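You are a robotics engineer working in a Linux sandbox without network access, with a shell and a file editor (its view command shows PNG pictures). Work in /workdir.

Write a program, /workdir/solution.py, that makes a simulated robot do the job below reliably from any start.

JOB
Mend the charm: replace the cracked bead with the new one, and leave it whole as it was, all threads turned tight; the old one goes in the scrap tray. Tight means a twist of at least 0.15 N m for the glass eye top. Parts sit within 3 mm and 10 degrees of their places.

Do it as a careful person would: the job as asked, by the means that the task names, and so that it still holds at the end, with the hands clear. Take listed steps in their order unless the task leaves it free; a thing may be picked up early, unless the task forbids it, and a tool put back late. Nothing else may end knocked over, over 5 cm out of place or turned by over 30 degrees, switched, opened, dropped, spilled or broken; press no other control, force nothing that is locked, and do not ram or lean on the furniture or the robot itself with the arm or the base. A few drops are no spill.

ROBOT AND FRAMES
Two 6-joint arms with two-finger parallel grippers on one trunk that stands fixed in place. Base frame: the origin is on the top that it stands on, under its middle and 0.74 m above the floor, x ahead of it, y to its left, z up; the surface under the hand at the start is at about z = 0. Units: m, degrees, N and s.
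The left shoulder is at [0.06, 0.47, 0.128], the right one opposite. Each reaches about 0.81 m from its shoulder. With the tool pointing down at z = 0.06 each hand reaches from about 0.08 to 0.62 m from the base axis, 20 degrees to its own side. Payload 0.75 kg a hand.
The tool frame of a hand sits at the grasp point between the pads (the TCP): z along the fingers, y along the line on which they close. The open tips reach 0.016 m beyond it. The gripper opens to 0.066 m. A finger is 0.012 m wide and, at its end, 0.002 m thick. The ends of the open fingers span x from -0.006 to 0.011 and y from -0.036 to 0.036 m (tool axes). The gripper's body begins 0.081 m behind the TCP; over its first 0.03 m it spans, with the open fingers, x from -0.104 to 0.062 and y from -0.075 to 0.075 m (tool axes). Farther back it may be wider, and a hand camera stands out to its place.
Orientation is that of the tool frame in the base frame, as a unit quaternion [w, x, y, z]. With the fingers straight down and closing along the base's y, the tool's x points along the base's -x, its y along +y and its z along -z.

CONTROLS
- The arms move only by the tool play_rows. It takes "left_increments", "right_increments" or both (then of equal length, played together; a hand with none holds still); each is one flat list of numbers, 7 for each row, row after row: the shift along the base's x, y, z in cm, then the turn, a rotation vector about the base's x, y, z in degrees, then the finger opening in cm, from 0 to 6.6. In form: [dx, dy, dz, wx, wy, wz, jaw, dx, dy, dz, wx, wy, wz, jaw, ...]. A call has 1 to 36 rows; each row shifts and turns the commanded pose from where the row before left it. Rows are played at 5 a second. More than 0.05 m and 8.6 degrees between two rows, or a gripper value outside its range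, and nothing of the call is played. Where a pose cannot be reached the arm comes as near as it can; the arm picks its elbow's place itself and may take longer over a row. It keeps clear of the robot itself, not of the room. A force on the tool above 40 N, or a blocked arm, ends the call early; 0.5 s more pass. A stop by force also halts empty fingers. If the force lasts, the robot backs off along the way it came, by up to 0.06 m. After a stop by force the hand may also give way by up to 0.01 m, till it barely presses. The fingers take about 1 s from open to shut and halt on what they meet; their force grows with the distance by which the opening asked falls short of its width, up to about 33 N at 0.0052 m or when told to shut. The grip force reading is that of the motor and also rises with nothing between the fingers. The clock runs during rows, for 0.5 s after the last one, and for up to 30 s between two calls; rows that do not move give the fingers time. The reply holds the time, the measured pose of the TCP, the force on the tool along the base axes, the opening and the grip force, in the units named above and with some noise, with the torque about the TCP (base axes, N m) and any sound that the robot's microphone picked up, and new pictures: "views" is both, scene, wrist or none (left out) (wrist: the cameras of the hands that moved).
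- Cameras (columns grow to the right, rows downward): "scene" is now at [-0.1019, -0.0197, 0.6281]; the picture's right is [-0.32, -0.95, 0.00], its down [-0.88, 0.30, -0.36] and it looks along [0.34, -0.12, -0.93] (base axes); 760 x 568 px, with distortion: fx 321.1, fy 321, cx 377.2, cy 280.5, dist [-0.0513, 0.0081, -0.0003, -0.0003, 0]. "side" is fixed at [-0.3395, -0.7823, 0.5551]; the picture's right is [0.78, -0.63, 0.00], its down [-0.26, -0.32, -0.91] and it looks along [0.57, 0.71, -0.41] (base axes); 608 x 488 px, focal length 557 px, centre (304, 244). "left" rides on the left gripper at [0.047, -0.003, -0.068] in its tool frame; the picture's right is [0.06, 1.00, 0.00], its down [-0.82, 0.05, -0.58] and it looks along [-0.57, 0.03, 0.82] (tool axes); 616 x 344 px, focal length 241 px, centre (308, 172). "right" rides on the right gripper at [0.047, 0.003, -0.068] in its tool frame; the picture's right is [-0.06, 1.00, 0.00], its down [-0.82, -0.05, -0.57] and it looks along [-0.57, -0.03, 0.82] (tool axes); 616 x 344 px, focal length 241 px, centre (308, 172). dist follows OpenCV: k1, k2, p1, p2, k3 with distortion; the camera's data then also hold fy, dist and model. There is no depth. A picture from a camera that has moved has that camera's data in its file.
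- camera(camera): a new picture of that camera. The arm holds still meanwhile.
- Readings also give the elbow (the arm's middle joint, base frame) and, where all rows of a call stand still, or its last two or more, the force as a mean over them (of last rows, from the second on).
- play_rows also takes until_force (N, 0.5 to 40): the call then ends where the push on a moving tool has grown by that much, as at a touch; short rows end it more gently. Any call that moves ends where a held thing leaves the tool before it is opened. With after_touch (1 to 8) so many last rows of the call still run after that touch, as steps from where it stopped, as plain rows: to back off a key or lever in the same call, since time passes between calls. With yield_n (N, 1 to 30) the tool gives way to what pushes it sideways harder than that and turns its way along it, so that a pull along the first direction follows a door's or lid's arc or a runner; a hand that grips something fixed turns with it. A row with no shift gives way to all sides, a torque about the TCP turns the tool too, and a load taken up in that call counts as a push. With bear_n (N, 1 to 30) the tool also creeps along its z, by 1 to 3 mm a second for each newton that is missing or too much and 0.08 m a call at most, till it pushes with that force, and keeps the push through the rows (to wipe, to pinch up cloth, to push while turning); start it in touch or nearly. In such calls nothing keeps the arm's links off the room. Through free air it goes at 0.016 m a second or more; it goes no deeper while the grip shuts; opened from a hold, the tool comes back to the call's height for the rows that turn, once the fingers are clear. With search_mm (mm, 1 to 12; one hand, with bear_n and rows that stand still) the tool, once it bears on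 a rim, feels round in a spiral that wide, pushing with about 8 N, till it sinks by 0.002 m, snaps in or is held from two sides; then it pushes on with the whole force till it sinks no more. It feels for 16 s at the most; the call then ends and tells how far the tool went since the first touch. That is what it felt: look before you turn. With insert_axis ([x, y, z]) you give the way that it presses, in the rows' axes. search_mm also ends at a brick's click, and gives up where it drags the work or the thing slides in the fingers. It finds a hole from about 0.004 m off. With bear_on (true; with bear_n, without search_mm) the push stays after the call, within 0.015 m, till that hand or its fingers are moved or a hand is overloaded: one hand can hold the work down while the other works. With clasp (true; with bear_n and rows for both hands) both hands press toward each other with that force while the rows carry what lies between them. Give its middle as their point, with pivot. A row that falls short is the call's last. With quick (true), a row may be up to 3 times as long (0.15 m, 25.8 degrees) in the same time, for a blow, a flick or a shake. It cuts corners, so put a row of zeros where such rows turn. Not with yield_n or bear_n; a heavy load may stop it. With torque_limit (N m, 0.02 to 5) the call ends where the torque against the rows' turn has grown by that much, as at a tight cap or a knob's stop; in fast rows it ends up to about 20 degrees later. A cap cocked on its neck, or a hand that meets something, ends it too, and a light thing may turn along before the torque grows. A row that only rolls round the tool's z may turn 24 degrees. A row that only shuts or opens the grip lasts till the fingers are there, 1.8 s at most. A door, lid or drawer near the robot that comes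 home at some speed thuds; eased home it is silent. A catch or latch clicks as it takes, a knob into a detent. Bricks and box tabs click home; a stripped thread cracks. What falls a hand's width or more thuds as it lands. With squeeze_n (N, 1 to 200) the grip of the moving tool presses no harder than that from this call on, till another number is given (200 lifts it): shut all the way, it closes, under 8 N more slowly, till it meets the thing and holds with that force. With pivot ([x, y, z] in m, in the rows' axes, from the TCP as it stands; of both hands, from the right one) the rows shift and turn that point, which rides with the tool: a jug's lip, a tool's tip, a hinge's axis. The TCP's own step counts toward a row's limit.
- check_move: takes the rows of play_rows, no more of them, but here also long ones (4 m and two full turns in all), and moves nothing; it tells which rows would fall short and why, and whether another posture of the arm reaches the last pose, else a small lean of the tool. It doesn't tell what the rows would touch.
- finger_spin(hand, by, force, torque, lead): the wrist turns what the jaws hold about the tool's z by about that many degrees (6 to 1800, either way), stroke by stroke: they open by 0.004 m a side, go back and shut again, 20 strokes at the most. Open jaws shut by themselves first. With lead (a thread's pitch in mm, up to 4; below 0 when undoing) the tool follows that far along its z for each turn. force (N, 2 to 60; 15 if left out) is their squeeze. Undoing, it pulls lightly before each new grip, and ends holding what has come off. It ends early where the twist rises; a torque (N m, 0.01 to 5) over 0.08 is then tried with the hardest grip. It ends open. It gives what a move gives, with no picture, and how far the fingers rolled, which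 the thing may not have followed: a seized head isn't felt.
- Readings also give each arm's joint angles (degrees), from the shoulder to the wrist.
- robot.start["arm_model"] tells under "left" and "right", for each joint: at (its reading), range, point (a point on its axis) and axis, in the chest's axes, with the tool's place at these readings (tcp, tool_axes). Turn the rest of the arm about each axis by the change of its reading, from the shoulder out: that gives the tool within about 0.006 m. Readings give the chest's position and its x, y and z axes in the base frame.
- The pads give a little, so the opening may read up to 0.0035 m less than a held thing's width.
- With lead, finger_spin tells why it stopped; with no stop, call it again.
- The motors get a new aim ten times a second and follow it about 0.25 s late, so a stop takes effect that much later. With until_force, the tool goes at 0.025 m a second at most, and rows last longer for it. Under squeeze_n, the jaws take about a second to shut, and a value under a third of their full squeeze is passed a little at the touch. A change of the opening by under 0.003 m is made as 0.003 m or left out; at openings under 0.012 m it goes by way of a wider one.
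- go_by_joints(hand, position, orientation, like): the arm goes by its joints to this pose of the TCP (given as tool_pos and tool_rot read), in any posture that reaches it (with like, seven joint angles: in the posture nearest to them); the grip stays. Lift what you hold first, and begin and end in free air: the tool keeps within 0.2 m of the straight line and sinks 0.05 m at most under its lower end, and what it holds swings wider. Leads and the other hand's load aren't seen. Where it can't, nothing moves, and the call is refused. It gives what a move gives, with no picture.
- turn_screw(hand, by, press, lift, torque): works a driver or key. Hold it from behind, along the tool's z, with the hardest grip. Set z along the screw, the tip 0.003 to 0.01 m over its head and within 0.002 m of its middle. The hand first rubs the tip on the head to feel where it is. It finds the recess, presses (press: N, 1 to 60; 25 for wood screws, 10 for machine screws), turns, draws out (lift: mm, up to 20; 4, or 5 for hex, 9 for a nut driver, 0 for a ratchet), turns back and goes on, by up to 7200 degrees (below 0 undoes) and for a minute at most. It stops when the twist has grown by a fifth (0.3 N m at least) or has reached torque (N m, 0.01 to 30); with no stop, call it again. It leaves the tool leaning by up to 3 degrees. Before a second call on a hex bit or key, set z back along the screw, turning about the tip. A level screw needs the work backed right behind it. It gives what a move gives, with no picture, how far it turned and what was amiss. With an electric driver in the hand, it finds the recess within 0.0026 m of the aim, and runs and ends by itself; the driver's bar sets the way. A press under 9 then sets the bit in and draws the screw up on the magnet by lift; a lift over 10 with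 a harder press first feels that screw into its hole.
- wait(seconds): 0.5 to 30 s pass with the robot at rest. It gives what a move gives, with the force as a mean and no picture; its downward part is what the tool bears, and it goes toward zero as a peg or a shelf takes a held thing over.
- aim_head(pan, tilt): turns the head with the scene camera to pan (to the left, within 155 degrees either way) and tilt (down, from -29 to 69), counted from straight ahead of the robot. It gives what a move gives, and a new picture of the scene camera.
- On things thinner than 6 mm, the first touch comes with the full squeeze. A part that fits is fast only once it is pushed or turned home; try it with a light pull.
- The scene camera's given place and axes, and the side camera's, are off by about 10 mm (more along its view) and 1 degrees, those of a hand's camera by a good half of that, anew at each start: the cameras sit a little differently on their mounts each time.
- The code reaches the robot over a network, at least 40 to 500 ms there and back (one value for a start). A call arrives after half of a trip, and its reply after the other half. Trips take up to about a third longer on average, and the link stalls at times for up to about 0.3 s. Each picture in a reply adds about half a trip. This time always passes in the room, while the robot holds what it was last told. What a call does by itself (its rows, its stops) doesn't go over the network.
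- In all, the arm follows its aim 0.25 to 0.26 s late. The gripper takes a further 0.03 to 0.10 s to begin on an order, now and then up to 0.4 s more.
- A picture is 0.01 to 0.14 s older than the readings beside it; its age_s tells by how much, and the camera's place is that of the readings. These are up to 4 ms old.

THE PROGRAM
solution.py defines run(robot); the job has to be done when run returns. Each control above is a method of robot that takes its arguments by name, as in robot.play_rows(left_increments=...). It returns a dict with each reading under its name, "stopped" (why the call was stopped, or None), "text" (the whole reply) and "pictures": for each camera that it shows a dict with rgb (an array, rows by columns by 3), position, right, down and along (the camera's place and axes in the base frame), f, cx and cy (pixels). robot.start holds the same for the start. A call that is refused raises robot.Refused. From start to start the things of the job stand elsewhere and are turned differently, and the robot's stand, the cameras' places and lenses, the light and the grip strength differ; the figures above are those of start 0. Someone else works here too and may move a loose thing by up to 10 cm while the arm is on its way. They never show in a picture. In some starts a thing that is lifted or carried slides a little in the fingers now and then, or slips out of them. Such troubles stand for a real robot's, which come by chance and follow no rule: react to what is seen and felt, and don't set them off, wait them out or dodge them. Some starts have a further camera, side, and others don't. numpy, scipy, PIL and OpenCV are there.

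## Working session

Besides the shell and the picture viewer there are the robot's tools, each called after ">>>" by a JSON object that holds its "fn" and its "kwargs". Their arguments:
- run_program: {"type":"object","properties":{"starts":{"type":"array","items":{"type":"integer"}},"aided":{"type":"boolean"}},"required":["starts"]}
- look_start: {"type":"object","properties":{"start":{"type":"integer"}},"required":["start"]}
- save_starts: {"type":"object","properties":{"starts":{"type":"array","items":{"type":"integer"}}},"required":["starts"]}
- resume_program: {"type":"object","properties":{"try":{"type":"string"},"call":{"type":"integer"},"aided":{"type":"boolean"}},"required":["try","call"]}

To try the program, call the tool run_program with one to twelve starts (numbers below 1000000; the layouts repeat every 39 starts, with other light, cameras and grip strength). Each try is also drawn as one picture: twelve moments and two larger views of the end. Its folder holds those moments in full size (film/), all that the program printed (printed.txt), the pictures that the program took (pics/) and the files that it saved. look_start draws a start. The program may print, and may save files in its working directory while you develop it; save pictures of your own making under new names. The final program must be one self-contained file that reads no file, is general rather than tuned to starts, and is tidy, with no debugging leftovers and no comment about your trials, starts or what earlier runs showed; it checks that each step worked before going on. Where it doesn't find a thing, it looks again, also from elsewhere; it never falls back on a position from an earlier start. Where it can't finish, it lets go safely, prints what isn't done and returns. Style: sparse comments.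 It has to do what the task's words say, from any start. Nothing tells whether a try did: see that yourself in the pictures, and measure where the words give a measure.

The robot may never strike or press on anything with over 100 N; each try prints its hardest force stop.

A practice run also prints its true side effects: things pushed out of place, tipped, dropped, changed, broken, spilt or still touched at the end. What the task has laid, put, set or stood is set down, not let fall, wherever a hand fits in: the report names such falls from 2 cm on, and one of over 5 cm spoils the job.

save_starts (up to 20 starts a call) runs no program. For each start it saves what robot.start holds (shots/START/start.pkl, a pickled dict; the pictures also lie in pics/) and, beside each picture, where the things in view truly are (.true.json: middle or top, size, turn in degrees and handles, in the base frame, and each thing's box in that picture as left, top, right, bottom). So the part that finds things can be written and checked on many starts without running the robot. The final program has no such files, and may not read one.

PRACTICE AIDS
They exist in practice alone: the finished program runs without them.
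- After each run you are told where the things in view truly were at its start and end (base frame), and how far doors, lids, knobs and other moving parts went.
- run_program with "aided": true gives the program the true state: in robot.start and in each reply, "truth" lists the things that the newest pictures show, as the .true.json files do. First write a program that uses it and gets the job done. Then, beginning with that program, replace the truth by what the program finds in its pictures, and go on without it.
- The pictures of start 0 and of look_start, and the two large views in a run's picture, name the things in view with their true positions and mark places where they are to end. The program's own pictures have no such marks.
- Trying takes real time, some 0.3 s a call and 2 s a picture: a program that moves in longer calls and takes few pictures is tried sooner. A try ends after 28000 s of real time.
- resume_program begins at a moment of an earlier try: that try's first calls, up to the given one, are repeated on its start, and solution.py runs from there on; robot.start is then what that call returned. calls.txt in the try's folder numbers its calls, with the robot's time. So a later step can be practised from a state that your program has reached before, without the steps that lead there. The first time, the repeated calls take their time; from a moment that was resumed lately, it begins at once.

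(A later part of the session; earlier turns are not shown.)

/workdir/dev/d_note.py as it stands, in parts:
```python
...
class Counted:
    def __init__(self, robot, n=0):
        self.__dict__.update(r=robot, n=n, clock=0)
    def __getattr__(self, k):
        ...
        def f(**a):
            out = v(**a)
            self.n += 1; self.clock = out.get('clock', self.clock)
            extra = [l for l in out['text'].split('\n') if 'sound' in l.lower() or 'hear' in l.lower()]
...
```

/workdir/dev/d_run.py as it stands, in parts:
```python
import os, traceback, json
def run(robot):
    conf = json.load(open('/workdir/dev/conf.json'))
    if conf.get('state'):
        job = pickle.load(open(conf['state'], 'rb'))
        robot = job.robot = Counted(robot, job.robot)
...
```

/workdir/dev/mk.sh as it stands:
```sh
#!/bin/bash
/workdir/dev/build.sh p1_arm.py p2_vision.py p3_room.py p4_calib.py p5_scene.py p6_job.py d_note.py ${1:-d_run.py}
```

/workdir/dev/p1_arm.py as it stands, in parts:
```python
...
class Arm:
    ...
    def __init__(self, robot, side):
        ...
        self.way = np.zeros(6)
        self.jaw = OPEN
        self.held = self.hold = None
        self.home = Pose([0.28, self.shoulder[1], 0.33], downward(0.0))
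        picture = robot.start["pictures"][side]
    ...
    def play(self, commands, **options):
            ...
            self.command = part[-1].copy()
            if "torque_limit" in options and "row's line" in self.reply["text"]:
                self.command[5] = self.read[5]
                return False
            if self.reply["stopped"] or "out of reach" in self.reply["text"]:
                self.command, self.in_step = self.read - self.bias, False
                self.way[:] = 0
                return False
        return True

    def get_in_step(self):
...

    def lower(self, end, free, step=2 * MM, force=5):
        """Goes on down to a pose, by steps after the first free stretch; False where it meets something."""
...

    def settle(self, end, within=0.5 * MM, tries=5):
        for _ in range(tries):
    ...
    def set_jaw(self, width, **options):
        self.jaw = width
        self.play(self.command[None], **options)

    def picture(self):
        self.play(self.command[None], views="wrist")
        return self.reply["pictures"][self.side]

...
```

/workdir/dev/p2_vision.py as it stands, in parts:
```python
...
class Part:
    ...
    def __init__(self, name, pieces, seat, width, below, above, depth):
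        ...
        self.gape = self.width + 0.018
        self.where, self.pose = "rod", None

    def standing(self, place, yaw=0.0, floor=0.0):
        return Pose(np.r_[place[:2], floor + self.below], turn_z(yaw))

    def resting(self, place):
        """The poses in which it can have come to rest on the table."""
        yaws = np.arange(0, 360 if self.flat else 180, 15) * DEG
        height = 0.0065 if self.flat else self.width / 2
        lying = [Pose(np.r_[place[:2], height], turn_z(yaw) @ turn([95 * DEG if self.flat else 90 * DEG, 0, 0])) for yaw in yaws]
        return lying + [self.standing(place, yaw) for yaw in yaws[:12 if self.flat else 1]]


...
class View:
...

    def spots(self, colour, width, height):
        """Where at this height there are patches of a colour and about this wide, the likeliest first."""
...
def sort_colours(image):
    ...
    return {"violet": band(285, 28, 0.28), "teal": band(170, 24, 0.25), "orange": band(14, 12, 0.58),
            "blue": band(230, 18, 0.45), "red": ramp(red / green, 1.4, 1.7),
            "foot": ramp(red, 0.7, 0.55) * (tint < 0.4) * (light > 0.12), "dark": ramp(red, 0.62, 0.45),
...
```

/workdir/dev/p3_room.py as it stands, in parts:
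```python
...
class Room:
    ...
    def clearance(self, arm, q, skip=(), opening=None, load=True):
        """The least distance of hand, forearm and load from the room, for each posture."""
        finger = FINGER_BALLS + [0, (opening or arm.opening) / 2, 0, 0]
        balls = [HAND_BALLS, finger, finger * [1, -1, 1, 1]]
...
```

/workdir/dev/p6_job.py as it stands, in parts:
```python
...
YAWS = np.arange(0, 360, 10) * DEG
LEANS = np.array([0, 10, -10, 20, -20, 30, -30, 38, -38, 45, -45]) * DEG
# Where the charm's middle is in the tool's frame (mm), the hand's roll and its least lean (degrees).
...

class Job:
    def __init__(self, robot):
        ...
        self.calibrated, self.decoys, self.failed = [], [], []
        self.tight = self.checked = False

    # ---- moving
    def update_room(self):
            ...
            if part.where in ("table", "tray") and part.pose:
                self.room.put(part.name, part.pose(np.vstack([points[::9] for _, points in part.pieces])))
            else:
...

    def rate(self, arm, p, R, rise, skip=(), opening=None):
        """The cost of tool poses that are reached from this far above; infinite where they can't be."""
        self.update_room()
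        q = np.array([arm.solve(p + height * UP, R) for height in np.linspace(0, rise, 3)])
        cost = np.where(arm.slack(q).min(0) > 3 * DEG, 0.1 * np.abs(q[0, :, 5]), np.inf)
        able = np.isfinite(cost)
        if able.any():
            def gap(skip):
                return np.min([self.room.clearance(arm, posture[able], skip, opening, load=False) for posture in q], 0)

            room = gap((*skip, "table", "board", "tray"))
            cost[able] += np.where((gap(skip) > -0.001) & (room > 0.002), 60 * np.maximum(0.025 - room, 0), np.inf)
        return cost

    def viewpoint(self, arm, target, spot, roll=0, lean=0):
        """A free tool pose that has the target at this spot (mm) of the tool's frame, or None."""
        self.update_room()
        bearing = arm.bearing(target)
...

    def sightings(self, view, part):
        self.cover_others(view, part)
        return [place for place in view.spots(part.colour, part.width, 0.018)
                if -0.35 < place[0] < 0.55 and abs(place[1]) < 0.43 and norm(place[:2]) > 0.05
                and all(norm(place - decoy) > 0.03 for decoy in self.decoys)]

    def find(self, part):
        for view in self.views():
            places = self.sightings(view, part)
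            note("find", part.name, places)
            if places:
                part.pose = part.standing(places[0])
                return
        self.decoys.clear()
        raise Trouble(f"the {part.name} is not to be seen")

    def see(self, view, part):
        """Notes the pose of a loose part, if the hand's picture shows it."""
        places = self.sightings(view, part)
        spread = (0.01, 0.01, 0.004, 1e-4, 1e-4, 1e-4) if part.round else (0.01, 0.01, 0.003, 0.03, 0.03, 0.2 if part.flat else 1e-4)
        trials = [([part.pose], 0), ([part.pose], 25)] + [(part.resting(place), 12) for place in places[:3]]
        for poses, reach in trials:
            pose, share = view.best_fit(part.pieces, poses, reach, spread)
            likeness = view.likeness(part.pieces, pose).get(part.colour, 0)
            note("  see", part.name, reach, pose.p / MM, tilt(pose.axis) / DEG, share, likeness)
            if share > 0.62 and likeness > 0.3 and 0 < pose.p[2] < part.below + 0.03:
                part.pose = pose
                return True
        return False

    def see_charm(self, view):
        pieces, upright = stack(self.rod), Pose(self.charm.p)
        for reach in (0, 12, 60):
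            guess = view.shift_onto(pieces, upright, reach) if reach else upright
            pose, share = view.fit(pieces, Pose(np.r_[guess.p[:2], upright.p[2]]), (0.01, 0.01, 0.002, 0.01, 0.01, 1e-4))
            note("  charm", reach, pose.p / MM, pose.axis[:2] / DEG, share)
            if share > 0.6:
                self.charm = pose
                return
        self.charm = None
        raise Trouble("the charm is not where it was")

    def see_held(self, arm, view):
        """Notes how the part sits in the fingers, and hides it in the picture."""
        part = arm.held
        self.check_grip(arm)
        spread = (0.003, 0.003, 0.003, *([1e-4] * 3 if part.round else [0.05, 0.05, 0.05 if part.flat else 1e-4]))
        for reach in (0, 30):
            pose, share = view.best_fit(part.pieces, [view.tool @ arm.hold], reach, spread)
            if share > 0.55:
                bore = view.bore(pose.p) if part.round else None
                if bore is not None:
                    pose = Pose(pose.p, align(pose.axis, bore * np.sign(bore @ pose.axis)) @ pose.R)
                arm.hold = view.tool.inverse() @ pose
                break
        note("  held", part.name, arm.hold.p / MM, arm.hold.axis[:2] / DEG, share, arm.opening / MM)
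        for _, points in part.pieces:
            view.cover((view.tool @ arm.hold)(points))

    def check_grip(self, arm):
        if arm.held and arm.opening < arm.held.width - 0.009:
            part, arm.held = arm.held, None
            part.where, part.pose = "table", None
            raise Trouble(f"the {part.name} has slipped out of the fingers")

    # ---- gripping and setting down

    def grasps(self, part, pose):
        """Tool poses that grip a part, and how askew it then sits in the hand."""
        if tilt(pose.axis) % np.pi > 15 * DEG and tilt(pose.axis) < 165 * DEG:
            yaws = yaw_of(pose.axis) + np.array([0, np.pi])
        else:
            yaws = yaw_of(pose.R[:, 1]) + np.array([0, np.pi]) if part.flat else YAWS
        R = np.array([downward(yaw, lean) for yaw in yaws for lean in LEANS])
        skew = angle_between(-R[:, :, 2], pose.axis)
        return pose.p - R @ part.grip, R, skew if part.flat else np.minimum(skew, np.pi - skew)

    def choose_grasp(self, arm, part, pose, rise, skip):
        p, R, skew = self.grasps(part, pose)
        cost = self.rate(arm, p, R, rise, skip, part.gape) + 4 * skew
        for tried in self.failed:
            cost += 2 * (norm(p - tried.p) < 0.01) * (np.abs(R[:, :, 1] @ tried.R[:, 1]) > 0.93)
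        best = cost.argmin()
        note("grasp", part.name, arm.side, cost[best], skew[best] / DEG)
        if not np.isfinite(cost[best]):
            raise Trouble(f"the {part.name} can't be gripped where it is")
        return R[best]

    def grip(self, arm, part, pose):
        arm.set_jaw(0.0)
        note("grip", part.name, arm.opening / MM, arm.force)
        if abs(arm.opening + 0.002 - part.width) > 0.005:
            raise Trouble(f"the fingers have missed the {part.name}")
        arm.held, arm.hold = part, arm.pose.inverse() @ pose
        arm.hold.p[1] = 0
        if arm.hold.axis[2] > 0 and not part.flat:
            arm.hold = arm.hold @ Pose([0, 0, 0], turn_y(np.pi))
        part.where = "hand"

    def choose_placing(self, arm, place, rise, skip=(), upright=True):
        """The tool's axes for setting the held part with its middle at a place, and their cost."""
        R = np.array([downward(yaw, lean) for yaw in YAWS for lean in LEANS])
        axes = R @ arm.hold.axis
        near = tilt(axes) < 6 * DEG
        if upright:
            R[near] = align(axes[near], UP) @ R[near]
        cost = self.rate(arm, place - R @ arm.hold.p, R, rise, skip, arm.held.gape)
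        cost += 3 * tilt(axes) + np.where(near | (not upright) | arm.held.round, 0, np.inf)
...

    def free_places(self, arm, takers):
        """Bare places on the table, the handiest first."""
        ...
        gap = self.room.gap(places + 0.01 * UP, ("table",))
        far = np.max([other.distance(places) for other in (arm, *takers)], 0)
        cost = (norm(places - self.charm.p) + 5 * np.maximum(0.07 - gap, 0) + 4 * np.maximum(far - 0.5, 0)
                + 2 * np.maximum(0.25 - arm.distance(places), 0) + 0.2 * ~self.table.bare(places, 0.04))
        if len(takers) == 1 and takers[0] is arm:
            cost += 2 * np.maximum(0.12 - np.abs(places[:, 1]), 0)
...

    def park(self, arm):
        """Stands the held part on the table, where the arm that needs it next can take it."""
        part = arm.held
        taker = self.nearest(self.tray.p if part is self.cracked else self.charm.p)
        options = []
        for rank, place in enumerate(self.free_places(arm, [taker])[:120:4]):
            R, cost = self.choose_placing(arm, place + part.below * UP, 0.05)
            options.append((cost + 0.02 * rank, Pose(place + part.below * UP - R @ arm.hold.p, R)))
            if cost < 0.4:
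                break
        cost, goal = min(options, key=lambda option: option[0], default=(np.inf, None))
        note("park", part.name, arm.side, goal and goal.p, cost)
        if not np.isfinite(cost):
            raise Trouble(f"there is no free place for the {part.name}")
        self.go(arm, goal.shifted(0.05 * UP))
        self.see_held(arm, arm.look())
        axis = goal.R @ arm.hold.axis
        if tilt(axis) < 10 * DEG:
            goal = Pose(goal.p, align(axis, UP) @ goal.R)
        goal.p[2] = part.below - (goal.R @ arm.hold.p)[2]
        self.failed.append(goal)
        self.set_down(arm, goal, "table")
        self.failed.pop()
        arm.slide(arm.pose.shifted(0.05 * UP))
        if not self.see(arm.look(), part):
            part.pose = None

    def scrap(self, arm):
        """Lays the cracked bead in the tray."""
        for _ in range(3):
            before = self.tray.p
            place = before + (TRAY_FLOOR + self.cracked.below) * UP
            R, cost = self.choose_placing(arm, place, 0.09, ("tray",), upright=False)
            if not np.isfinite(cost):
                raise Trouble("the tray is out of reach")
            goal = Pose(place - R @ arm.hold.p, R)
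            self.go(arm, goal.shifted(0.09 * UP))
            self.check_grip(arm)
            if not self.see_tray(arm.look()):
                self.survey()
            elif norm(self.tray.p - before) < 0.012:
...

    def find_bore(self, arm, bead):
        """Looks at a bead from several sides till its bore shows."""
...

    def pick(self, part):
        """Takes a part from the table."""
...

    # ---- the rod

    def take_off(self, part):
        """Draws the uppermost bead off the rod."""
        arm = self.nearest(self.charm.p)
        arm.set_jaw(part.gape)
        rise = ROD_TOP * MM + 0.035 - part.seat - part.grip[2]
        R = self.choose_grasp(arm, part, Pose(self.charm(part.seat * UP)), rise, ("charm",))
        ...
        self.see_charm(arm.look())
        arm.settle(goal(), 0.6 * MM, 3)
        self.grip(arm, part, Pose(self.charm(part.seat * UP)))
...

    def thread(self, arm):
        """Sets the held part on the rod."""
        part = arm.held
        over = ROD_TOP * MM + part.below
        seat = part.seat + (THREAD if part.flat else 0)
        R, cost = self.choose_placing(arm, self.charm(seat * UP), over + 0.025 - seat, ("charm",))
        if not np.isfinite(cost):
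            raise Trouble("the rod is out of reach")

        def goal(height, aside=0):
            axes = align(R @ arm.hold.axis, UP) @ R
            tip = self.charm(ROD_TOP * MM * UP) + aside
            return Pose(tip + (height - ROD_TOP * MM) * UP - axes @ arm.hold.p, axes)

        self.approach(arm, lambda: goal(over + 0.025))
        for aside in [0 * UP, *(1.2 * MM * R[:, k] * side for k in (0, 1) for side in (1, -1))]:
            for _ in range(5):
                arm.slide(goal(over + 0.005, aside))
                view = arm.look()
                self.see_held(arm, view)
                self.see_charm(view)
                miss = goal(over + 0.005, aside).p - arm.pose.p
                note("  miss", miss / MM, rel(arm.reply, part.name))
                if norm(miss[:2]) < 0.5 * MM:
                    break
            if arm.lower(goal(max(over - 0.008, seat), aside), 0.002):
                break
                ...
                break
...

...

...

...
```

```bash
cd /workdir/dev && python3 - <<'E'
s=open('p1_arm.py').read()
a=s.index("    def lower("); b=s.index("    def settle(")
s=s[:a]+'''    def lower(self, height, free, step=2 * MM, force=5):
        """Goes on straight down, by steps from the free height on; False where it meets something."""
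        last = self.forward(self.aim + self.offset)
        start, end = (Pose(np.r_[last.p[:2], min(z, last.p[2])], last.R) for z in (free, height))
        if free < last.p[2] and not self.follow(self.line(last, start, 5 * MM), onward=True):
            return False
        least = self.force[2]
        for q in self.line(start, end, step):
            if not self.follow(q, onward=True) or self.force[2] > least + force:
                return False
            note("   lower", (self.pose.p - self.forward(q).p) / MM, self.force)
            least = min(least, self.force[2])
        return True

'''+s[b:]
s=s.replace('''            if "torque_limit" in options and "row's line" in self.reply["text"]:
                self.command[5] = self.read[5]
                return False
            if self.reply["stopped"] or "out of reach" in self.reply["text"]:
                self.command, self.in_step = self.read - self.bias, False
                self.way[:] = 0
                return False
        return True
''','''            stopped = self.reply["stopped"] or "out of reach" in self.reply["text"]
            if stopped:
                note("stop", self.reply["text"][:300], self.reply["stopped"])
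                self.command, self.aim, self.in_step = self.read - self.bias, self.read.copy(), False
                self.way[:] = 0
                if self.held:
                    self.take(self.robot.wait(seconds=1.5))
            self.check_grip()
            if stopped:
                return False
        return True

    def check_grip(self):
        if self.held and self.opening < 0.005:
            part, self.held = self.held, None
            part.where, part.pose, part.last = "table", None, self.pose.p
            raise Trouble(f"the {part.name} has slipped out of the fingers")
''')
s=s.replace('''        self.jaw = width
        self.play(self.command[None], **options)
''','''        self.jaw, self.gape = width, width or self.gape
        self.play(self.command[None], **options)
''')
s=s.replace("        self.jaw = OPEN\n","        self.jaw = self.gape = OPEN\n")
s=s.replace("self.held = self.hold = None\n","self.held = self.hold = self.taken = None\n")
s=s.replace('''        self.play(self.command[None], views="wrist")
''','''        """Takes a picture, with the waist's motor eased so that it does not creep."""
        self.play(np.r_[self.read[0], self.command[1:]][None], views="wrist")
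''')
open('p1_arm.py','w').write(s)

s=open('p2_vision.py').read()
s=s.replace('''        self.where, self.pose = "rod", None
''','''        self.points = np.vstack([points[::3] for _, points in pieces])
        self.where, self.pose, self.last = "rod", None, None
''')
s=s.replace('''"blue": band(230, 18, 0.45),''','''"blue": band(230, 18, 0.45), "brass": band(40, 12, 0.55),
           ''')
s=s.replace('''    def spots(self''','''    def turns(self, place):
        """The likeliest poses of the top, whose disc shows at this place."""
        R = Rotation.random(3000, 1).as_matrix()
        ring = heading(np.arange(-45, 226, 22.5) * DEG)[:, [0, 2, 1]]
        marks = [("blue", ring * 0.0185, 1), ("blue", ring * 0.028, -1), ("blue", ring * 0.008, -0.3),
                 ("brass", np.outer([-0.027, -0.031, -0.035], UP), 0.6)]
        score = sum(weight * self.sample(self.colours[name], self.project(place + points @ np.swapaxes(R, 1, 2))).mean(1)
                    for name, points, weight in marks)
        return [Pose(place, R[k]) for k in np.argsort(-score)[:12]]

    def spots(self''')
s=s.replace('''        yaws = np.arange(0, 360 if self.flat else 180, 15) * DEG
        height = 0.0065 if self.flat else self.width / 2
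        lying = [Pose(np.r_[place[:2], height], turn_z(yaw) @ turn([95 * DEG if self.flat else 90 * DEG, 0, 0])) for yaw in yaws]
        return lying + [self.standing(place, yaw) for yaw in yaws[:12 if self.flat else 1]]
''','''        yaws = np.arange(0, 180, 20) * DEG
        if self.flat:
            return [self.standing(place, yaw) for yaw in yaws]
        lying = [Pose(np.r_[place[:2], self.width / 2], turn_z(yaw) @ turn([90 * DEG, 0, 0])) for yaw in yaws]
        return [self.standing(place)] + ([] if self.round else lying)

    def extent(self, R, direction):
        """How far the part, turned so, reaches from its middle along a direction."""
        return (np.einsum("...i,...ij->...j", direction, R) @ self.points.T).max(-1)
''')
s=s.replace('''    def standing(self, place, yaw=0.0, floor=0.0):
        return Pose(np.r_[place[:2], floor + self.below], turn_z(yaw))''','''    def standing(self, place, yaw=0.0):
        return Pose(np.r_[place[:2], self.below], turn_z(yaw))''')
open('p2_vision.py','w').write(s)

s=open('p3_room.py').read()
s=s.replace('''        finger = FINGER_BALLS + [0, (opening or arm.opening) / 2, 0, 0]''','''        finger = FINGER_BALLS + [0, (opening or max(arm.opening, 0.01)) / 2, 0, 0]''')
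open('p3_room.py','w').write(s)

s=open('p6_job.py').read()
def swap(start,end,new):
    global s
    a=s.index(start); b=s.index(end,a); s=s[:a]+new+s[b:]
s=s.replace("LEANS = np.array([0, 10, -10, 20, -20, 30, -30, 38, -38, 45, -45]) * DEG","LEANS = np.array([0, 10, -10, 20, -20, 30, -30, 38, -38, 44, -44, 49, -49]) * DEG")
s=s.replace("part.pose(np.vstack([points[::9] for _, points in part.pieces]))","part.pose(part.points[::4])")
s=s.replace("        self.tight = self.checked = False\n","        self.anchor = self.seated = None\n        self.undone = 0\n        self.tight = self.checked = False\n")
swap("    def rate(","    def viewpoint(",'''    def rate(self, arm, p, R, rise, skip=(), opening=None):
        """The cost of tool poses that are reached from this far above or behind; infinite where they can't be."""
        self.update_room()
        ways = [0, UP * rise / 2, UP * rise, -R[:, :, 2] * min(rise, 0.05)]
        q = np.array([arm.solve(p + way, R) for way in ways])
        cost = np.where(arm.slack(q).min(0) > 3 * DEG, 0.1 * np.abs(q[0, :, 5]), np.inf)
        able = np.isfinite(cost)
        if able.any():
            def gap(skip):
                return np.min([self.room.clearance(arm, posture[able], skip, opening, load=False) for posture in q], 0)

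            low, room = gap((*skip, "table")), gap((*skip, "table", "board", "tray"))
            cost[able] += np.where((gap(skip) > -0.003) & (room > 0), 0, np.inf)
            cost[able] += 60 * np.maximum(0.025 - room, 0) + 100 * np.maximum(0.004 - low, 0)
        return cost

''')
swap("    def sightings(","    def see_charm(",'''    def sightings(self, view, part):
        self.cover_others(view, part)
        places = [place for place in view.spots(part.colour, part.width, 0.014)
                  if -0.35 < place[0] < 0.55 and abs(place[1]) < 0.5 and norm(place[:2]) > 0.05
                  and all(norm(place - decoy) > 0.03 for decoy in self.decoys)]
        return places if part.last is None else sorted(places, key=lambda place: norm(place - part.last) // 0.15)

    def find(self, part):
        """Looks for a part whose place is not known."""
        if part.last is not None and norm((part.last - self.charm.p)[:2]) < 0.05:
            view = self.look_at_charm()
            part.last = None
            if self.shows_on_rod(view, part):
                part.where = "rod"
                self.rod.append(part)
                return
        for view in self.views():
            places = self.sightings(view, part)
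            note("find", part.name, [place / MM for place in places])
            if places:
                part.pose = part.standing(places[0])
                return
        self.decoys.clear()
        raise Trouble(f"the {part.name} is not to be seen")

    def look_at_charm(self):
        arm = self.nearest(self.charm.p)
        pose = self.viewpoint(arm, self.charm.p + 0.09 * UP, (-80, 0, 175), 0, 10)
        if not pose:
            raise Trouble("there is no free view of the charm")
        self.go(arm, pose)
        return arm.look()

    def shows_on_rod(self, view, part):
        share = view.likeness(part.pieces[-1:], self.charm.shifted(part.seat * UP)).get(part.colour, 0)
        note("on rod?", part.name, share)
        return share > (0.12 if part.flat else 0.3)

    def see(self, view, part):
        """Notes the pose of a loose part, if the hand's picture shows it."""
        def rated(poses, reach):
            for guess in poses:
                upright = tilt(guess.axis) < 5 * DEG
                lean = 1e-4 if part.round else 0.02 if upright else 0.25
                spread = (0.01, 0.01, 0.002 if upright and not part.round else 0.005, lean, lean, 0.25 if part.flat else 1e-4)
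                pose, share = view.best_fit(part.pieces, [guess], reach, spread)
                likeness = view.likeness(part.pieces, pose).get(part.colour, 0)
                bottom = pose.p[2] - part.extent(pose.R, -UP)
                if likeness > 0.3 and -0.008 < bottom < 0.02:
                    yield share + 0.3 * likeness * part.round - 10 * max(-0.003 - bottom, 0), pose

        fits = [(0, None), *rated([part.pose], 0), *rated([part.pose], 25)]
        for place in self.sightings(view, part)[:3]:
            if max(score for score, _ in fits) < 0.85:
                fits += rated(part.resting(place), 20)
                fits += rated(view.turns(place) if part.flat else [], 0)
        score, pose = max(fits, key=lambda fit: fit[0])
        note("  see", part.name, len(fits), score, *([pose.p / MM, pose.axis, tilt(pose.axis) / DEG] if pose else []), tr(self.robot.last, part.name))
        if score > 0.6:
            part.pose = pose
        return score > 0.6

''')
swap("    def see_held(","    # ---- gripping",'''    def see_held(self, arm, view):
        """Notes how the part sits in the fingers, and hides it in the picture."""
        part, guess = arm.held, view.tool @ arm.hold
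        lean = 0.05 if part.flat else 1e-4
        pose, share = view.best_fit(part.pieces, [guess], 0, (0.003, 0.003, 0.003, lean, lean, lean))
        if share < 0.8:
            lean = 1e-4 if part.round else 0.2
            guesses = [Pose(guess.p, turn(view.tool.R[:, 1] * angle * DEG) @ guess.R) for angle in (0, 15, -15)]
            slid, better = view.best_fit(part.pieces, guesses, 30, (0.005, 0.005, 0.005, lean, lean, lean))
            if better > share + 0.1:
                pose, share = slid, better
        bore = view.bore(pose.p) if part.round else None
        if bore is not None:
            pose = Pose(pose.p, align(pose.axis, bore * np.sign(bore @ pose.axis)) @ pose.R)
        if share > 0.45:
            arm.hold = view.tool.inverse() @ pose
        note("  held", part.name, arm.hold.p / MM, arm.hold.axis[:2] / DEG, share, arm.opening / MM)
        for _, points in part.pieces:
            view.cover((view.tool @ arm.hold)(points))

''')
swap("    def grasps(","    def free_places(",'''    def grasps(self, part, pose):
        """Tool axes that grip a part, and how unhandy the part then sits in the fingers."""
        if part.flat:
            lines = pose.R @ np.vstack([heading(np.array([0, 25, -25, 45, -45]) * DEG)[:, [0, 2, 1]], [0, 1, 0]]).T
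            lines = lines.T[np.abs(lines[2]) < 0.6]
        elif part.round or abs(pose.axis[2]) > 0.9:
            lines = heading(YAWS[YAWS < np.pi])
        else:
            lines = heading(yaw_of(pose.axis) + np.array([0, np.pi / 2]))
        lines = np.vstack([lines, -lines])
        down = unit(lines * lines[:, 2:] - UP)
        R = (np.stack([np.cross(lines, down), lines, down], -1)[:, None] @ turn_y(LEANS)).reshape(-1, 3, 3)
        skew = angle_between(-R[:, :, 2], pose.axis)
        across = np.abs(R[:, :, 1] @ pose.axis) + part.flat * np.abs(R[:, :, 1] @ pose.R[:, 1])
        if part is self.cracked:
            return R, tilt(-R[:, :, 2])
        return R, 4 * (skew if part.flat else np.minimum(skew, np.pi - skew)) + 3 * across

    def gripping(self, part, pose, R):
        """Where the TCP is to grip a part, with the fingertips clear of what it rests on."""
        p = pose.p - R @ part.grip
        floor = pose.p[2] - part.extent(pose.R, -UP)
        return p + np.maximum(floor + 0.002 + tip_depth(R, part.gape) - p[..., 2], 0)[..., None] * UP

    def choose_grasp(self, arm, part, pose, rise, skip):
        R, cost = self.grasps(part, pose)
        p = self.gripping(part, pose, R)
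        cost = cost + self.rate(arm, p, R, rise, skip, part.gape)
        for tried in self.failed:
            cost += 3 * (norm(p - tried.p) < 0.015) * (np.abs(R[:, :, 1] @ tried.R[:, 1]) > 0.93)
        best = cost.argmin()
        note("grasp", part.name, arm.side, cost[best], tilt(-R[best, :, 2]) / DEG)
        if not np.isfinite(cost[best]):
            raise Trouble(f"the {part.name} can't be gripped where it is")
        return R[best]

    def grip(self, arm, part, pose):
        arm.set_jaw(0.0)
        note("grip", part.name, arm.opening / MM, arm.force)
        line = arm.pose.R[:, 1]
        if abs(arm.opening + 0.002 - part.extent(pose.R, line) - part.extent(pose.R, -line)) > 0.005:
            self.failed.append(arm.pose)
            raise Trouble(f"the fingers have missed the {part.name}")
        arm.held, arm.hold, arm.taken = part, arm.pose.inverse() @ pose, arm.pose.R
        arm.hold.p[1] = 0
        if arm.hold.axis[2] > 0 and not part.flat:
            arm.hold = arm.hold @ Pose([0, 0, 0], turn_y(np.pi))
        part.where = "hand"

    def placings(self, arm, askew):
        """Tool axes for putting the held part somewhere, and their cost; askew allows it not to stand upright."""
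        part, level = arm.held, downward(0.0)
        righting = turn_vector(align(level @ arm.hold.axis, UP))
        options = [(turn(righting) @ level, 0)]
        if askew:
            for rest in np.array([15, 30, 45, 60] if part.round else [] if part.flat else [15]) * DEG:
                options.append((turn(righting * max(1 - rest / max(norm(righting), 1e-6), 0)) @ level, 1 + 3 * rest))
            options.append((arm.taken, 6))
        if part is self.cracked:
            options = [(downward(0.0, lean), abs(lean)) for lean in LEANS]
        return (np.vstack([turn_z(YAWS) @ R for R, _ in options]), np.repeat([cost for _, cost in options], len(YAWS)))

    def resting_at(self, arm, place, R):
        """Where the TCP is when the held part, or else a fingertip, touches down at a place."""
        middle = R @ arm.hold.p
        depth = np.maximum(arm.held.extent(R @ arm.hold.R, -UP) - middle[..., 2], tip_depth(R, arm.opening))
        return place - middle * [1, 1, 0] + depth[..., None] * UP

    def choose_placing(self, arm, place, rise, skip=(), askew=True):
        R, cost = self.placings(arm, askew)
        p = self.resting_at(arm, place, R)
        cost = cost + self.rate(arm, p, R, rise, skip, arm.opening + 0.012)
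        return Pose(p[cost.argmin()], R[cost.argmin()]), cost.min()

    def set_down(self, arm, height, where):
        """Lowers the held part till it rests, with the TCP at about this height, and lets go."""
        part = arm.held
        reached = arm.lower(height - 0.012, height + 0.004, 1.5 * MM, 4)
        note("set down", part.name, reached, (arm.pose.p[2] - height) / MM, arm.force)
        if arm.pose.p[2] > height + 0.007:
            self.failed.append(arm.pose)
            raise Trouble(f"something is in the way of the {part.name}")
        arm.bear(0)
        part.where, part.pose, arm.held = where, arm.pose @ arm.hold, None
        arm.set_jaw(arm.opening + (0.008 if where == "tray" else 0.018))

''')
swap("    def park(","    def find_bore(",'''    def park(self, arm):
        """Stands the held part on the table, where the arm that needs it next can take it."""
        part, options = arm.held, []
        for rank, place in enumerate(self.free_places(arm, self.nearest(self.destination(part)))[:150:5]):
            goal, cost = self.choose_placing(arm, place, 0.05)
            options.append((cost + 0.02 * rank, goal, place))
            if cost < 0.4:
                break
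        cost, goal, place = min(options, key=lambda option: option[0], default=(np.inf, None, None))
        note("park", part.name, arm.side, goal and goal.p / MM, goal and tilt(-goal.axis) / DEG, cost)
        if not np.isfinite(cost):
            raise Trouble(f"there is no free place for the {part.name}")
        self.go(arm, goal.shifted(0.04 * UP))
        self.see_held(arm, arm.look())
        goal, cost = self.choose_placing(arm, place, 0.04)
        if not np.isfinite(cost):
            raise Trouble(f"the {part.name} has turned in the fingers")
        if norm(turn_vector(goal.R.T @ arm.pose.R)) > 2 * DEG:
            self.go(arm, goal.shifted(0.04 * UP))
        self.set_down(arm, goal.p[2], "table")
        part.pose.p[2] = part.extent(part.pose.R, -UP)
        arm.slide(arm.pose.shifted(-0.05 * arm.pose.axis))
        if not self.see(arm.look(), part):
            part.pose, part.last = None, place

    def scrap(self, arm):
        """Lays the cracked bead in the tray."""
        for _ in range(3):
            before = self.tray.p
            goal, cost = self.choose_placing(arm, before + TRAY_FLOOR * UP, 0.09, ("tray",))
            if not np.isfinite(cost):
                raise Trouble("the tray is out of reach")
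            self.go(arm, goal.shifted(0.09 * UP))
            view = arm.look()
            self.see_held(arm, view)
            if not self.see_tray(view):
                self.survey()
            elif norm(self.tray.p - before) < 0.012:
                self.set_down(arm, self.resting_at(arm, self.tray.p + TRAY_FLOOR * UP, goal.R)[2], "tray")
                arm.slide(arm.pose.shifted(0.09 * UP))
                return
        raise Trouble("the tray is not where it was")

    def in_tray(self, place):
        return np.all(np.abs(self.tray.inverse()(place)[:2]) < TRAY.max(0)[:2] - 0.005)

''')
s=s.replace("def free_places(self, arm, takers):","def free_places(self, arm, taker):").replace("far = np.max([other.distance(places) for other in (arm, *takers)], 0)","far = np.maximum(arm.distance(places), taker.distance(places))").replace("if len(takers) == 1 and takers[0] is arm:","if taker is arm:")
swap("    def pick(","    # ---- the rod",'''    def destination(self, part):
        return self.tray.p if part is self.cracked else self.charm.p

    def arm_for(self, part, place):
        """The arm that is to take a part: one that can also deliver it, if there is one."""
        def stretch(arm):
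            return max(arm.distance(place) - (part.where == "table") * 0.03, arm.distance(self.destination(part)))

        arm = min(self.arms, key=stretch)
        return arm if stretch(arm) < ROD_REACH and arm.distance(place) < 0.565 else self.nearest(place)

    def pick(self, part):
        """Takes a part from the table."""
        arm = self.arm_for(part, part.pose.p)
        if arm.jaw != part.gape:
            arm.set_jaw(part.gape)
        self.inspect(arm, part)
        if part is self.cracked and self.in_tray(part.pose.p):
            part.where = "tray"
            return
        if part is self.new and not self.find_bore(arm, part):
            raise Trouble(f"the {part.name} is not where it was")
        skip = (part.name, "tray") if self.in_tray(part.pose.p) else (part.name,)
        R = self.choose_grasp(arm, part, part.pose, 0.05, skip)

        def goal():
            before = part.pose
            if not self.see(arm.look(), part) or norm(part.pose.p - before.p) > 0.008:
                raise Trouble(f"the {part.name} has moved")
            if part.round:
                part.pose = Pose(part.pose.p, before.R)
            return Pose(self.gripping(part, part.pose, R), R)

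        self.go(arm, Pose(self.gripping(part, part.pose, R) - 0.05 * R[:, 2], R))
        grasp = goal()
        if not arm.slide(grasp, 5 * MM, until_force=20):
            self.failed.append(grasp)
            raise Trouble(f"something is in the way at the {part.name}")
        arm.settle(goal(), 0.8 * MM, 2)
        self.grip(arm, part, part.pose)
        arm.slide(arm.pose.shifted(0.05 * UP), 6 * MM)
        self.see_held(arm, arm.look())

''')
s=s.replace('''        """Draws the uppermost bead off the rod."""
        arm = self.nearest(self.charm.p)''','''        """Draws the uppermost bead off the rod."""
        arm = self.arm_for(part, self.charm.p)''')
s=s.replace("arm.settle(goal(), 0.6 * MM, 3)","arm.settle(goal(), 0.8 * MM, 2)")
swap("    def thread(","    # ---- the top",'''    def thread(self, arm):
        """Sets the held part on the rod."""
        part = arm.held
        over = ROD_TOP * MM + part.below
        seat = part.seat + (THREAD if part.flat else 0)
        start, cost = self.choose_placing(arm, self.charm((seat - part.below) * UP), over + 0.025 - seat, ("charm",), False)
        if not np.isfinite(cost):
            raise Trouble("the rod is out of reach")

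        def goal(height):
            R = align(start.R @ arm.hold.axis, UP) @ start.R
            return Pose(self.charm(ROD_TOP * MM * UP) + (height - ROD_TOP * MM) * UP - R @ arm.hold.p, R)

        self.approach(arm, lambda: goal(over + 0.025))
        for aside in [0 * UP, *(2 * MM * start.R[:, k] * side for k in (0, 1) for side in (1, -1))]:
            for attempt in range(6):
                arm.arrive(goal(over + 0.006).shifted(aside))
                view = arm.look()
                self.see_held(arm, view)
                self.see_charm(view)
                miss = goal(over + 0.006).p + aside - arm.pose.p
                note("  miss", miss / MM, rel(arm.reply, part.name))
                if norm(miss[:2]) < (0.6 + 0.1 * attempt) * MM:
                    break
            arm.lower(goal(max(over - 0.01, seat - 0.003)).p[2], goal(over + 0.002).p[2])
            note("lowered", (arm.pose.p - goal(over).p) / MM, arm.force)
            if arm.pose.p[2] < goal(over - (0.0025 if part.flat else 0.006)).p[2]:
                break
            arm.slide(arm.pose.shifted(0.01 * UP))
        else:
            raise Trouble(f"the {part.name} does not go on the rod")
        if part.flat:
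            arm.held, part.where, part.pose = None, "rod", arm.pose @ arm.hold
            self.rod.append(part)
            arm.bear(10)
            self.turn_top(arm, 98 * DEG)
            return
        self.set_down(arm, goal(seat).p[2], "rod")
        self.rod.append(part)
        arm.slide(arm.pose.shifted((ROD_TOP * MM + 0.035 - part.seat - part.grip[2]) * UP), 6 * MM)
        view = arm.look()
        self.see_charm(view)
        note("on rod", view.likeness(stack(self.rod), self.charm), rel(arm.reply, part.name))

''')
s=s.replace('''        arm.settle(self.top_grasp(arm, roll), 0.8 * MM, 2)
        arm.set_jaw(0.0)''','''        back = (self.anchor - self.charm.p) * [1, 1, 0]
        arm.settle(self.top_grasp(arm, roll).shifted(unit(back) * min(0.1 * norm(back), 1 * MM)), 0.8 * MM, 2)
        arm.set_jaw(0.0)''')
s=s.replace('''            if share > 0.6:
                self.charm = pose
''','''            if share > 0.6:
                if self.anchor is None or norm(pose.p - self.charm.p) > 0.015:
                    self.anchor = pose.p
                self.charm = pose
''')
swap("        rises = []\n","    def top_is_free(",'''        rises = []
        for stroke in range(30):
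            rises.append(self.grip_top(arm, 82 * DEG))
            stuck = stroke < 1 or (stroke > 2 and rises[-1] - rises[-4] < PITCH / 2 and rises[-1] < THREAD / 3)
            arm.bear(15 if stuck else 10)
            self.turn_top(arm, -98 * DEG)
            self.undone += PITCH / 2
            if self.undone > THREAD + PITCH / 4:
                if self.top_is_free(arm):
                    return
                self.undone -= PITCH
            arm.set_jaw(0.056)
            arm.roll_to(82 * DEG)
        raise Trouble("the top does not come off")

''')
s=s.replace('''        self.rod.remove(top)
        arm.slide(start.shifted(0.012''','''        self.rod.remove(top)
        top.where = "hand"
        arm.slide(start.shifted(0.012''').replace('''            top.where = "hand"
            arm.slide(start.shifted(0.03''','''            arm.slide(start.shifted(0.03''').replace('''        arm.held = None
        self.rod.append(top)''','''        arm.held, top.where = None, "rod"
        self.rod.append(top)''')
s=s.replace('''        arm = self.nearest(self.charm.p)
        if arm.jaw == 0:
            arm.set_jaw(0.056)''','''        arm = next((arm for arm in self.arms if arm.jaw == 0), self.nearest(self.charm.p))
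        if arm.jaw == 0:
            arm.set_jaw(0.056)''')
swap("        arm = next((arm for arm in self.arms if arm.held), None)","    def check(",'''        arm = next((arm for arm in self.arms if arm.held), None)
        lost = next((part for part in self.parts if part.where == "table" and not part.pose), None)
        if not self.charm or not self.tray:
            self.survey()
        elif len(self.calibrated) < 2:
            self.calibrate_arm()
        elif arm and arm.held is self.cracked and (arm.distance(self.tray.p) < 0.56 or arm is self.nearest(self.tray.p)):
            self.scrap(arm)
        elif arm:
            self.thread(arm) if self.can_thread(arm) else self.park(arm)
        elif lost:
            self.find(lost)
        elif self.rod != self.mended[:len(self.rod)]:
            self.unscrew() if self.rod[-1] is self.top else self.take_off(self.rod[-1])
        elif self.cracked.where != "tray":
            self.pick(self.cracked)
        elif self.rod != self.mended:
            self.pick(self.mended[len(self.rod)])
        elif not self.tight:
            self.tighten()
        else:
            self.check()

''')
swap("    def back_off(","    def start(",'''    def back_off(self):
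        """Gets both hands straight up into free air."""
        for arm in self.arms:
            if not arm.held and arm.jaw == 0:
                arm.set_jaw(arm.gape)
            pose = arm.pose
            if pose.p[2] < 0.22:
                at_rod = self.room.gap(pose.p, [name for name in self.room.solids if name != "charm"]) < 0.03
                clear = 0.22 if self.top in self.rod or arm.held is self.top else 0.195
                arm.slide(pose.shifted(max(clear - pose.p[2], 0) * UP if at_rod else -0.05 * pose.axis), 5 * MM)
            arm.get_in_step()

''')
s=s.replace('''class Job:''','''def tip_depth(R, opening):
    """How far below the TCP the fingertips reach."""
    corners = np.vstack([(FINGER[0] + [0, opening / 2, 0]) * [1, side, 1] for side in (1, -1)])
    return -(R[..., 2, :] @ corners.T).min(-1)


class Job:''')
open('p6_job.py','w').write(s)

s=open('d_note.py').read()
s=s.replace("self.__dict__.update(r=robot, n=n, clock=0)","self.__dict__.update(r=robot, n=n, clock=0, last=robot.start)").replace("self.n += 1;","self.n += 1; self.last = out;")
s+='''
LOOKS = []
_look = Arm.look
def look(self):
    v = _look(self)
    LOOKS.append(dict(n=getattr(self.robot, 'n', 0), side=self.side, q=self.q, cam=(self.camera.p, self.camera.R), opening=self.opening, truth=self.reply.get('truth'), held=self.held and self.held.name,
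                      pic=dict(self.reply['pictures'][self.side], rgb=cv2.imencode('.png', self.reply['pictures'][self.side]['rgb'])[1])))
    pickle.dump(LOOKS[-1], open('looks.pkl', 'ab'))
    return v
Arm.look = look
'''
open('d_note.py','w').write(s)
s=open('d_run.py').read()
s=s.replace("def run(robot):\n","def run(robot):\n    import sys, types\n    sys.modules[Job.__module__] = types.SimpleNamespace(**globals()); sys.modules[Job.__module__].__name__ = Job.__module__\n")
open('d_run.py','w').write(s)
E
echo '{"troubles": 8}' > conf.json; ./mk.sh; python3 - <<'E'
import runpy,pickle,sys,types
g=runpy.run_path('/workdir/solution.py')
class F: pass
r=F(); r.start=pickle.load(open('/workdir/shots/0/start.pkl','rb'))
job=g['Job'](g['Counted'](r))
sys.modules[g['Job'].__module__]=types.SimpleNamespace(**g['run'].__globals__); sys.modules[g['Job'].__module__].__name__=g['Job'].__module__
j=pickle.loads(pickle.dumps(job)); print(j.robot)
np=g['np'];Pose=g['Pose'];turn=g['turn'];DEG=g['DEG']
job.charm=Pose([.14,.02,0]); job.tray=Pose([.15,.18,0]); arm=job.arms[1]
for part,R,z in [(job.top,turn([95*DEG,0,0]),.0065),(job.top,np.eye(3),.037),(job.carnelian,turn([90*DEG,0,0]),.012),(job.new,turn([60*DEG,0,0]),.016),(job.spacer,np.eye(3),.006),(job.cracked,np.eye(3),.0145)]:
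    pose=Pose([.2,-.15,z],R); Rg=job.choose_grasp(arm,part,pose,.05,()); t=Pose(job.gripping(part,pose,Rg),Rg)
    arm.held,arm.hold,arm.taken,arm.opening=part,t.inverse()@pose,Rg,part.width
    if arm.hold.axis[2]>0 and not part.flat: arm.hold=arm.hold@Pose([0,0,0],g['turn_y'](np.pi))
    goal,cost=job.choose_placing(arm,np.array([.2,-.2,0]),.05); print('  hold',arm.hold.p*1e3,'place',goal.p*1e3,g['tilt'](-goal.axis)/DEG,g['tilt']((goal@arm.hold).axis)/DEG,cost); arm.held=None
E
```

```text
0
grasp glass eye top right 3.47 49.00
  hold [ 5.   0.  12.4] place [ 206.2 -189.3   42. ] 46.0 0.0 0.002531282993875324
grasp glass eye top right 0.04 0.00
  hold [0. 0. 8.] place [ 200. -200.   45.] 0.0 0.0 0.004524634421964165
grasp carnelian bead right 2.91 49.00
  hold [ 3.  0. 12.] place [ 195.1 -202.8   24. ] 40.99999999999998 0.0 0.2227461798814499
grasp new bead right 0.82 49.00
  hold [3. 0. 8.] place [ 200.7 -198.8   22.9] 10.99999999999996 0.0 0.006475489722340616
grasp white spacer right 0.01 0.00
  hold [ 3.  -0.  12.5] place [ 201.5 -197.4   18.5] 0.0 0.0 0.004480454276793014
grasp cracked bead right 0.01 0.00
  hold [ 3. -0.  8.] place [ 201.5 -197.4   22.5] 0.0 0.0 0.004480454276793015
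```

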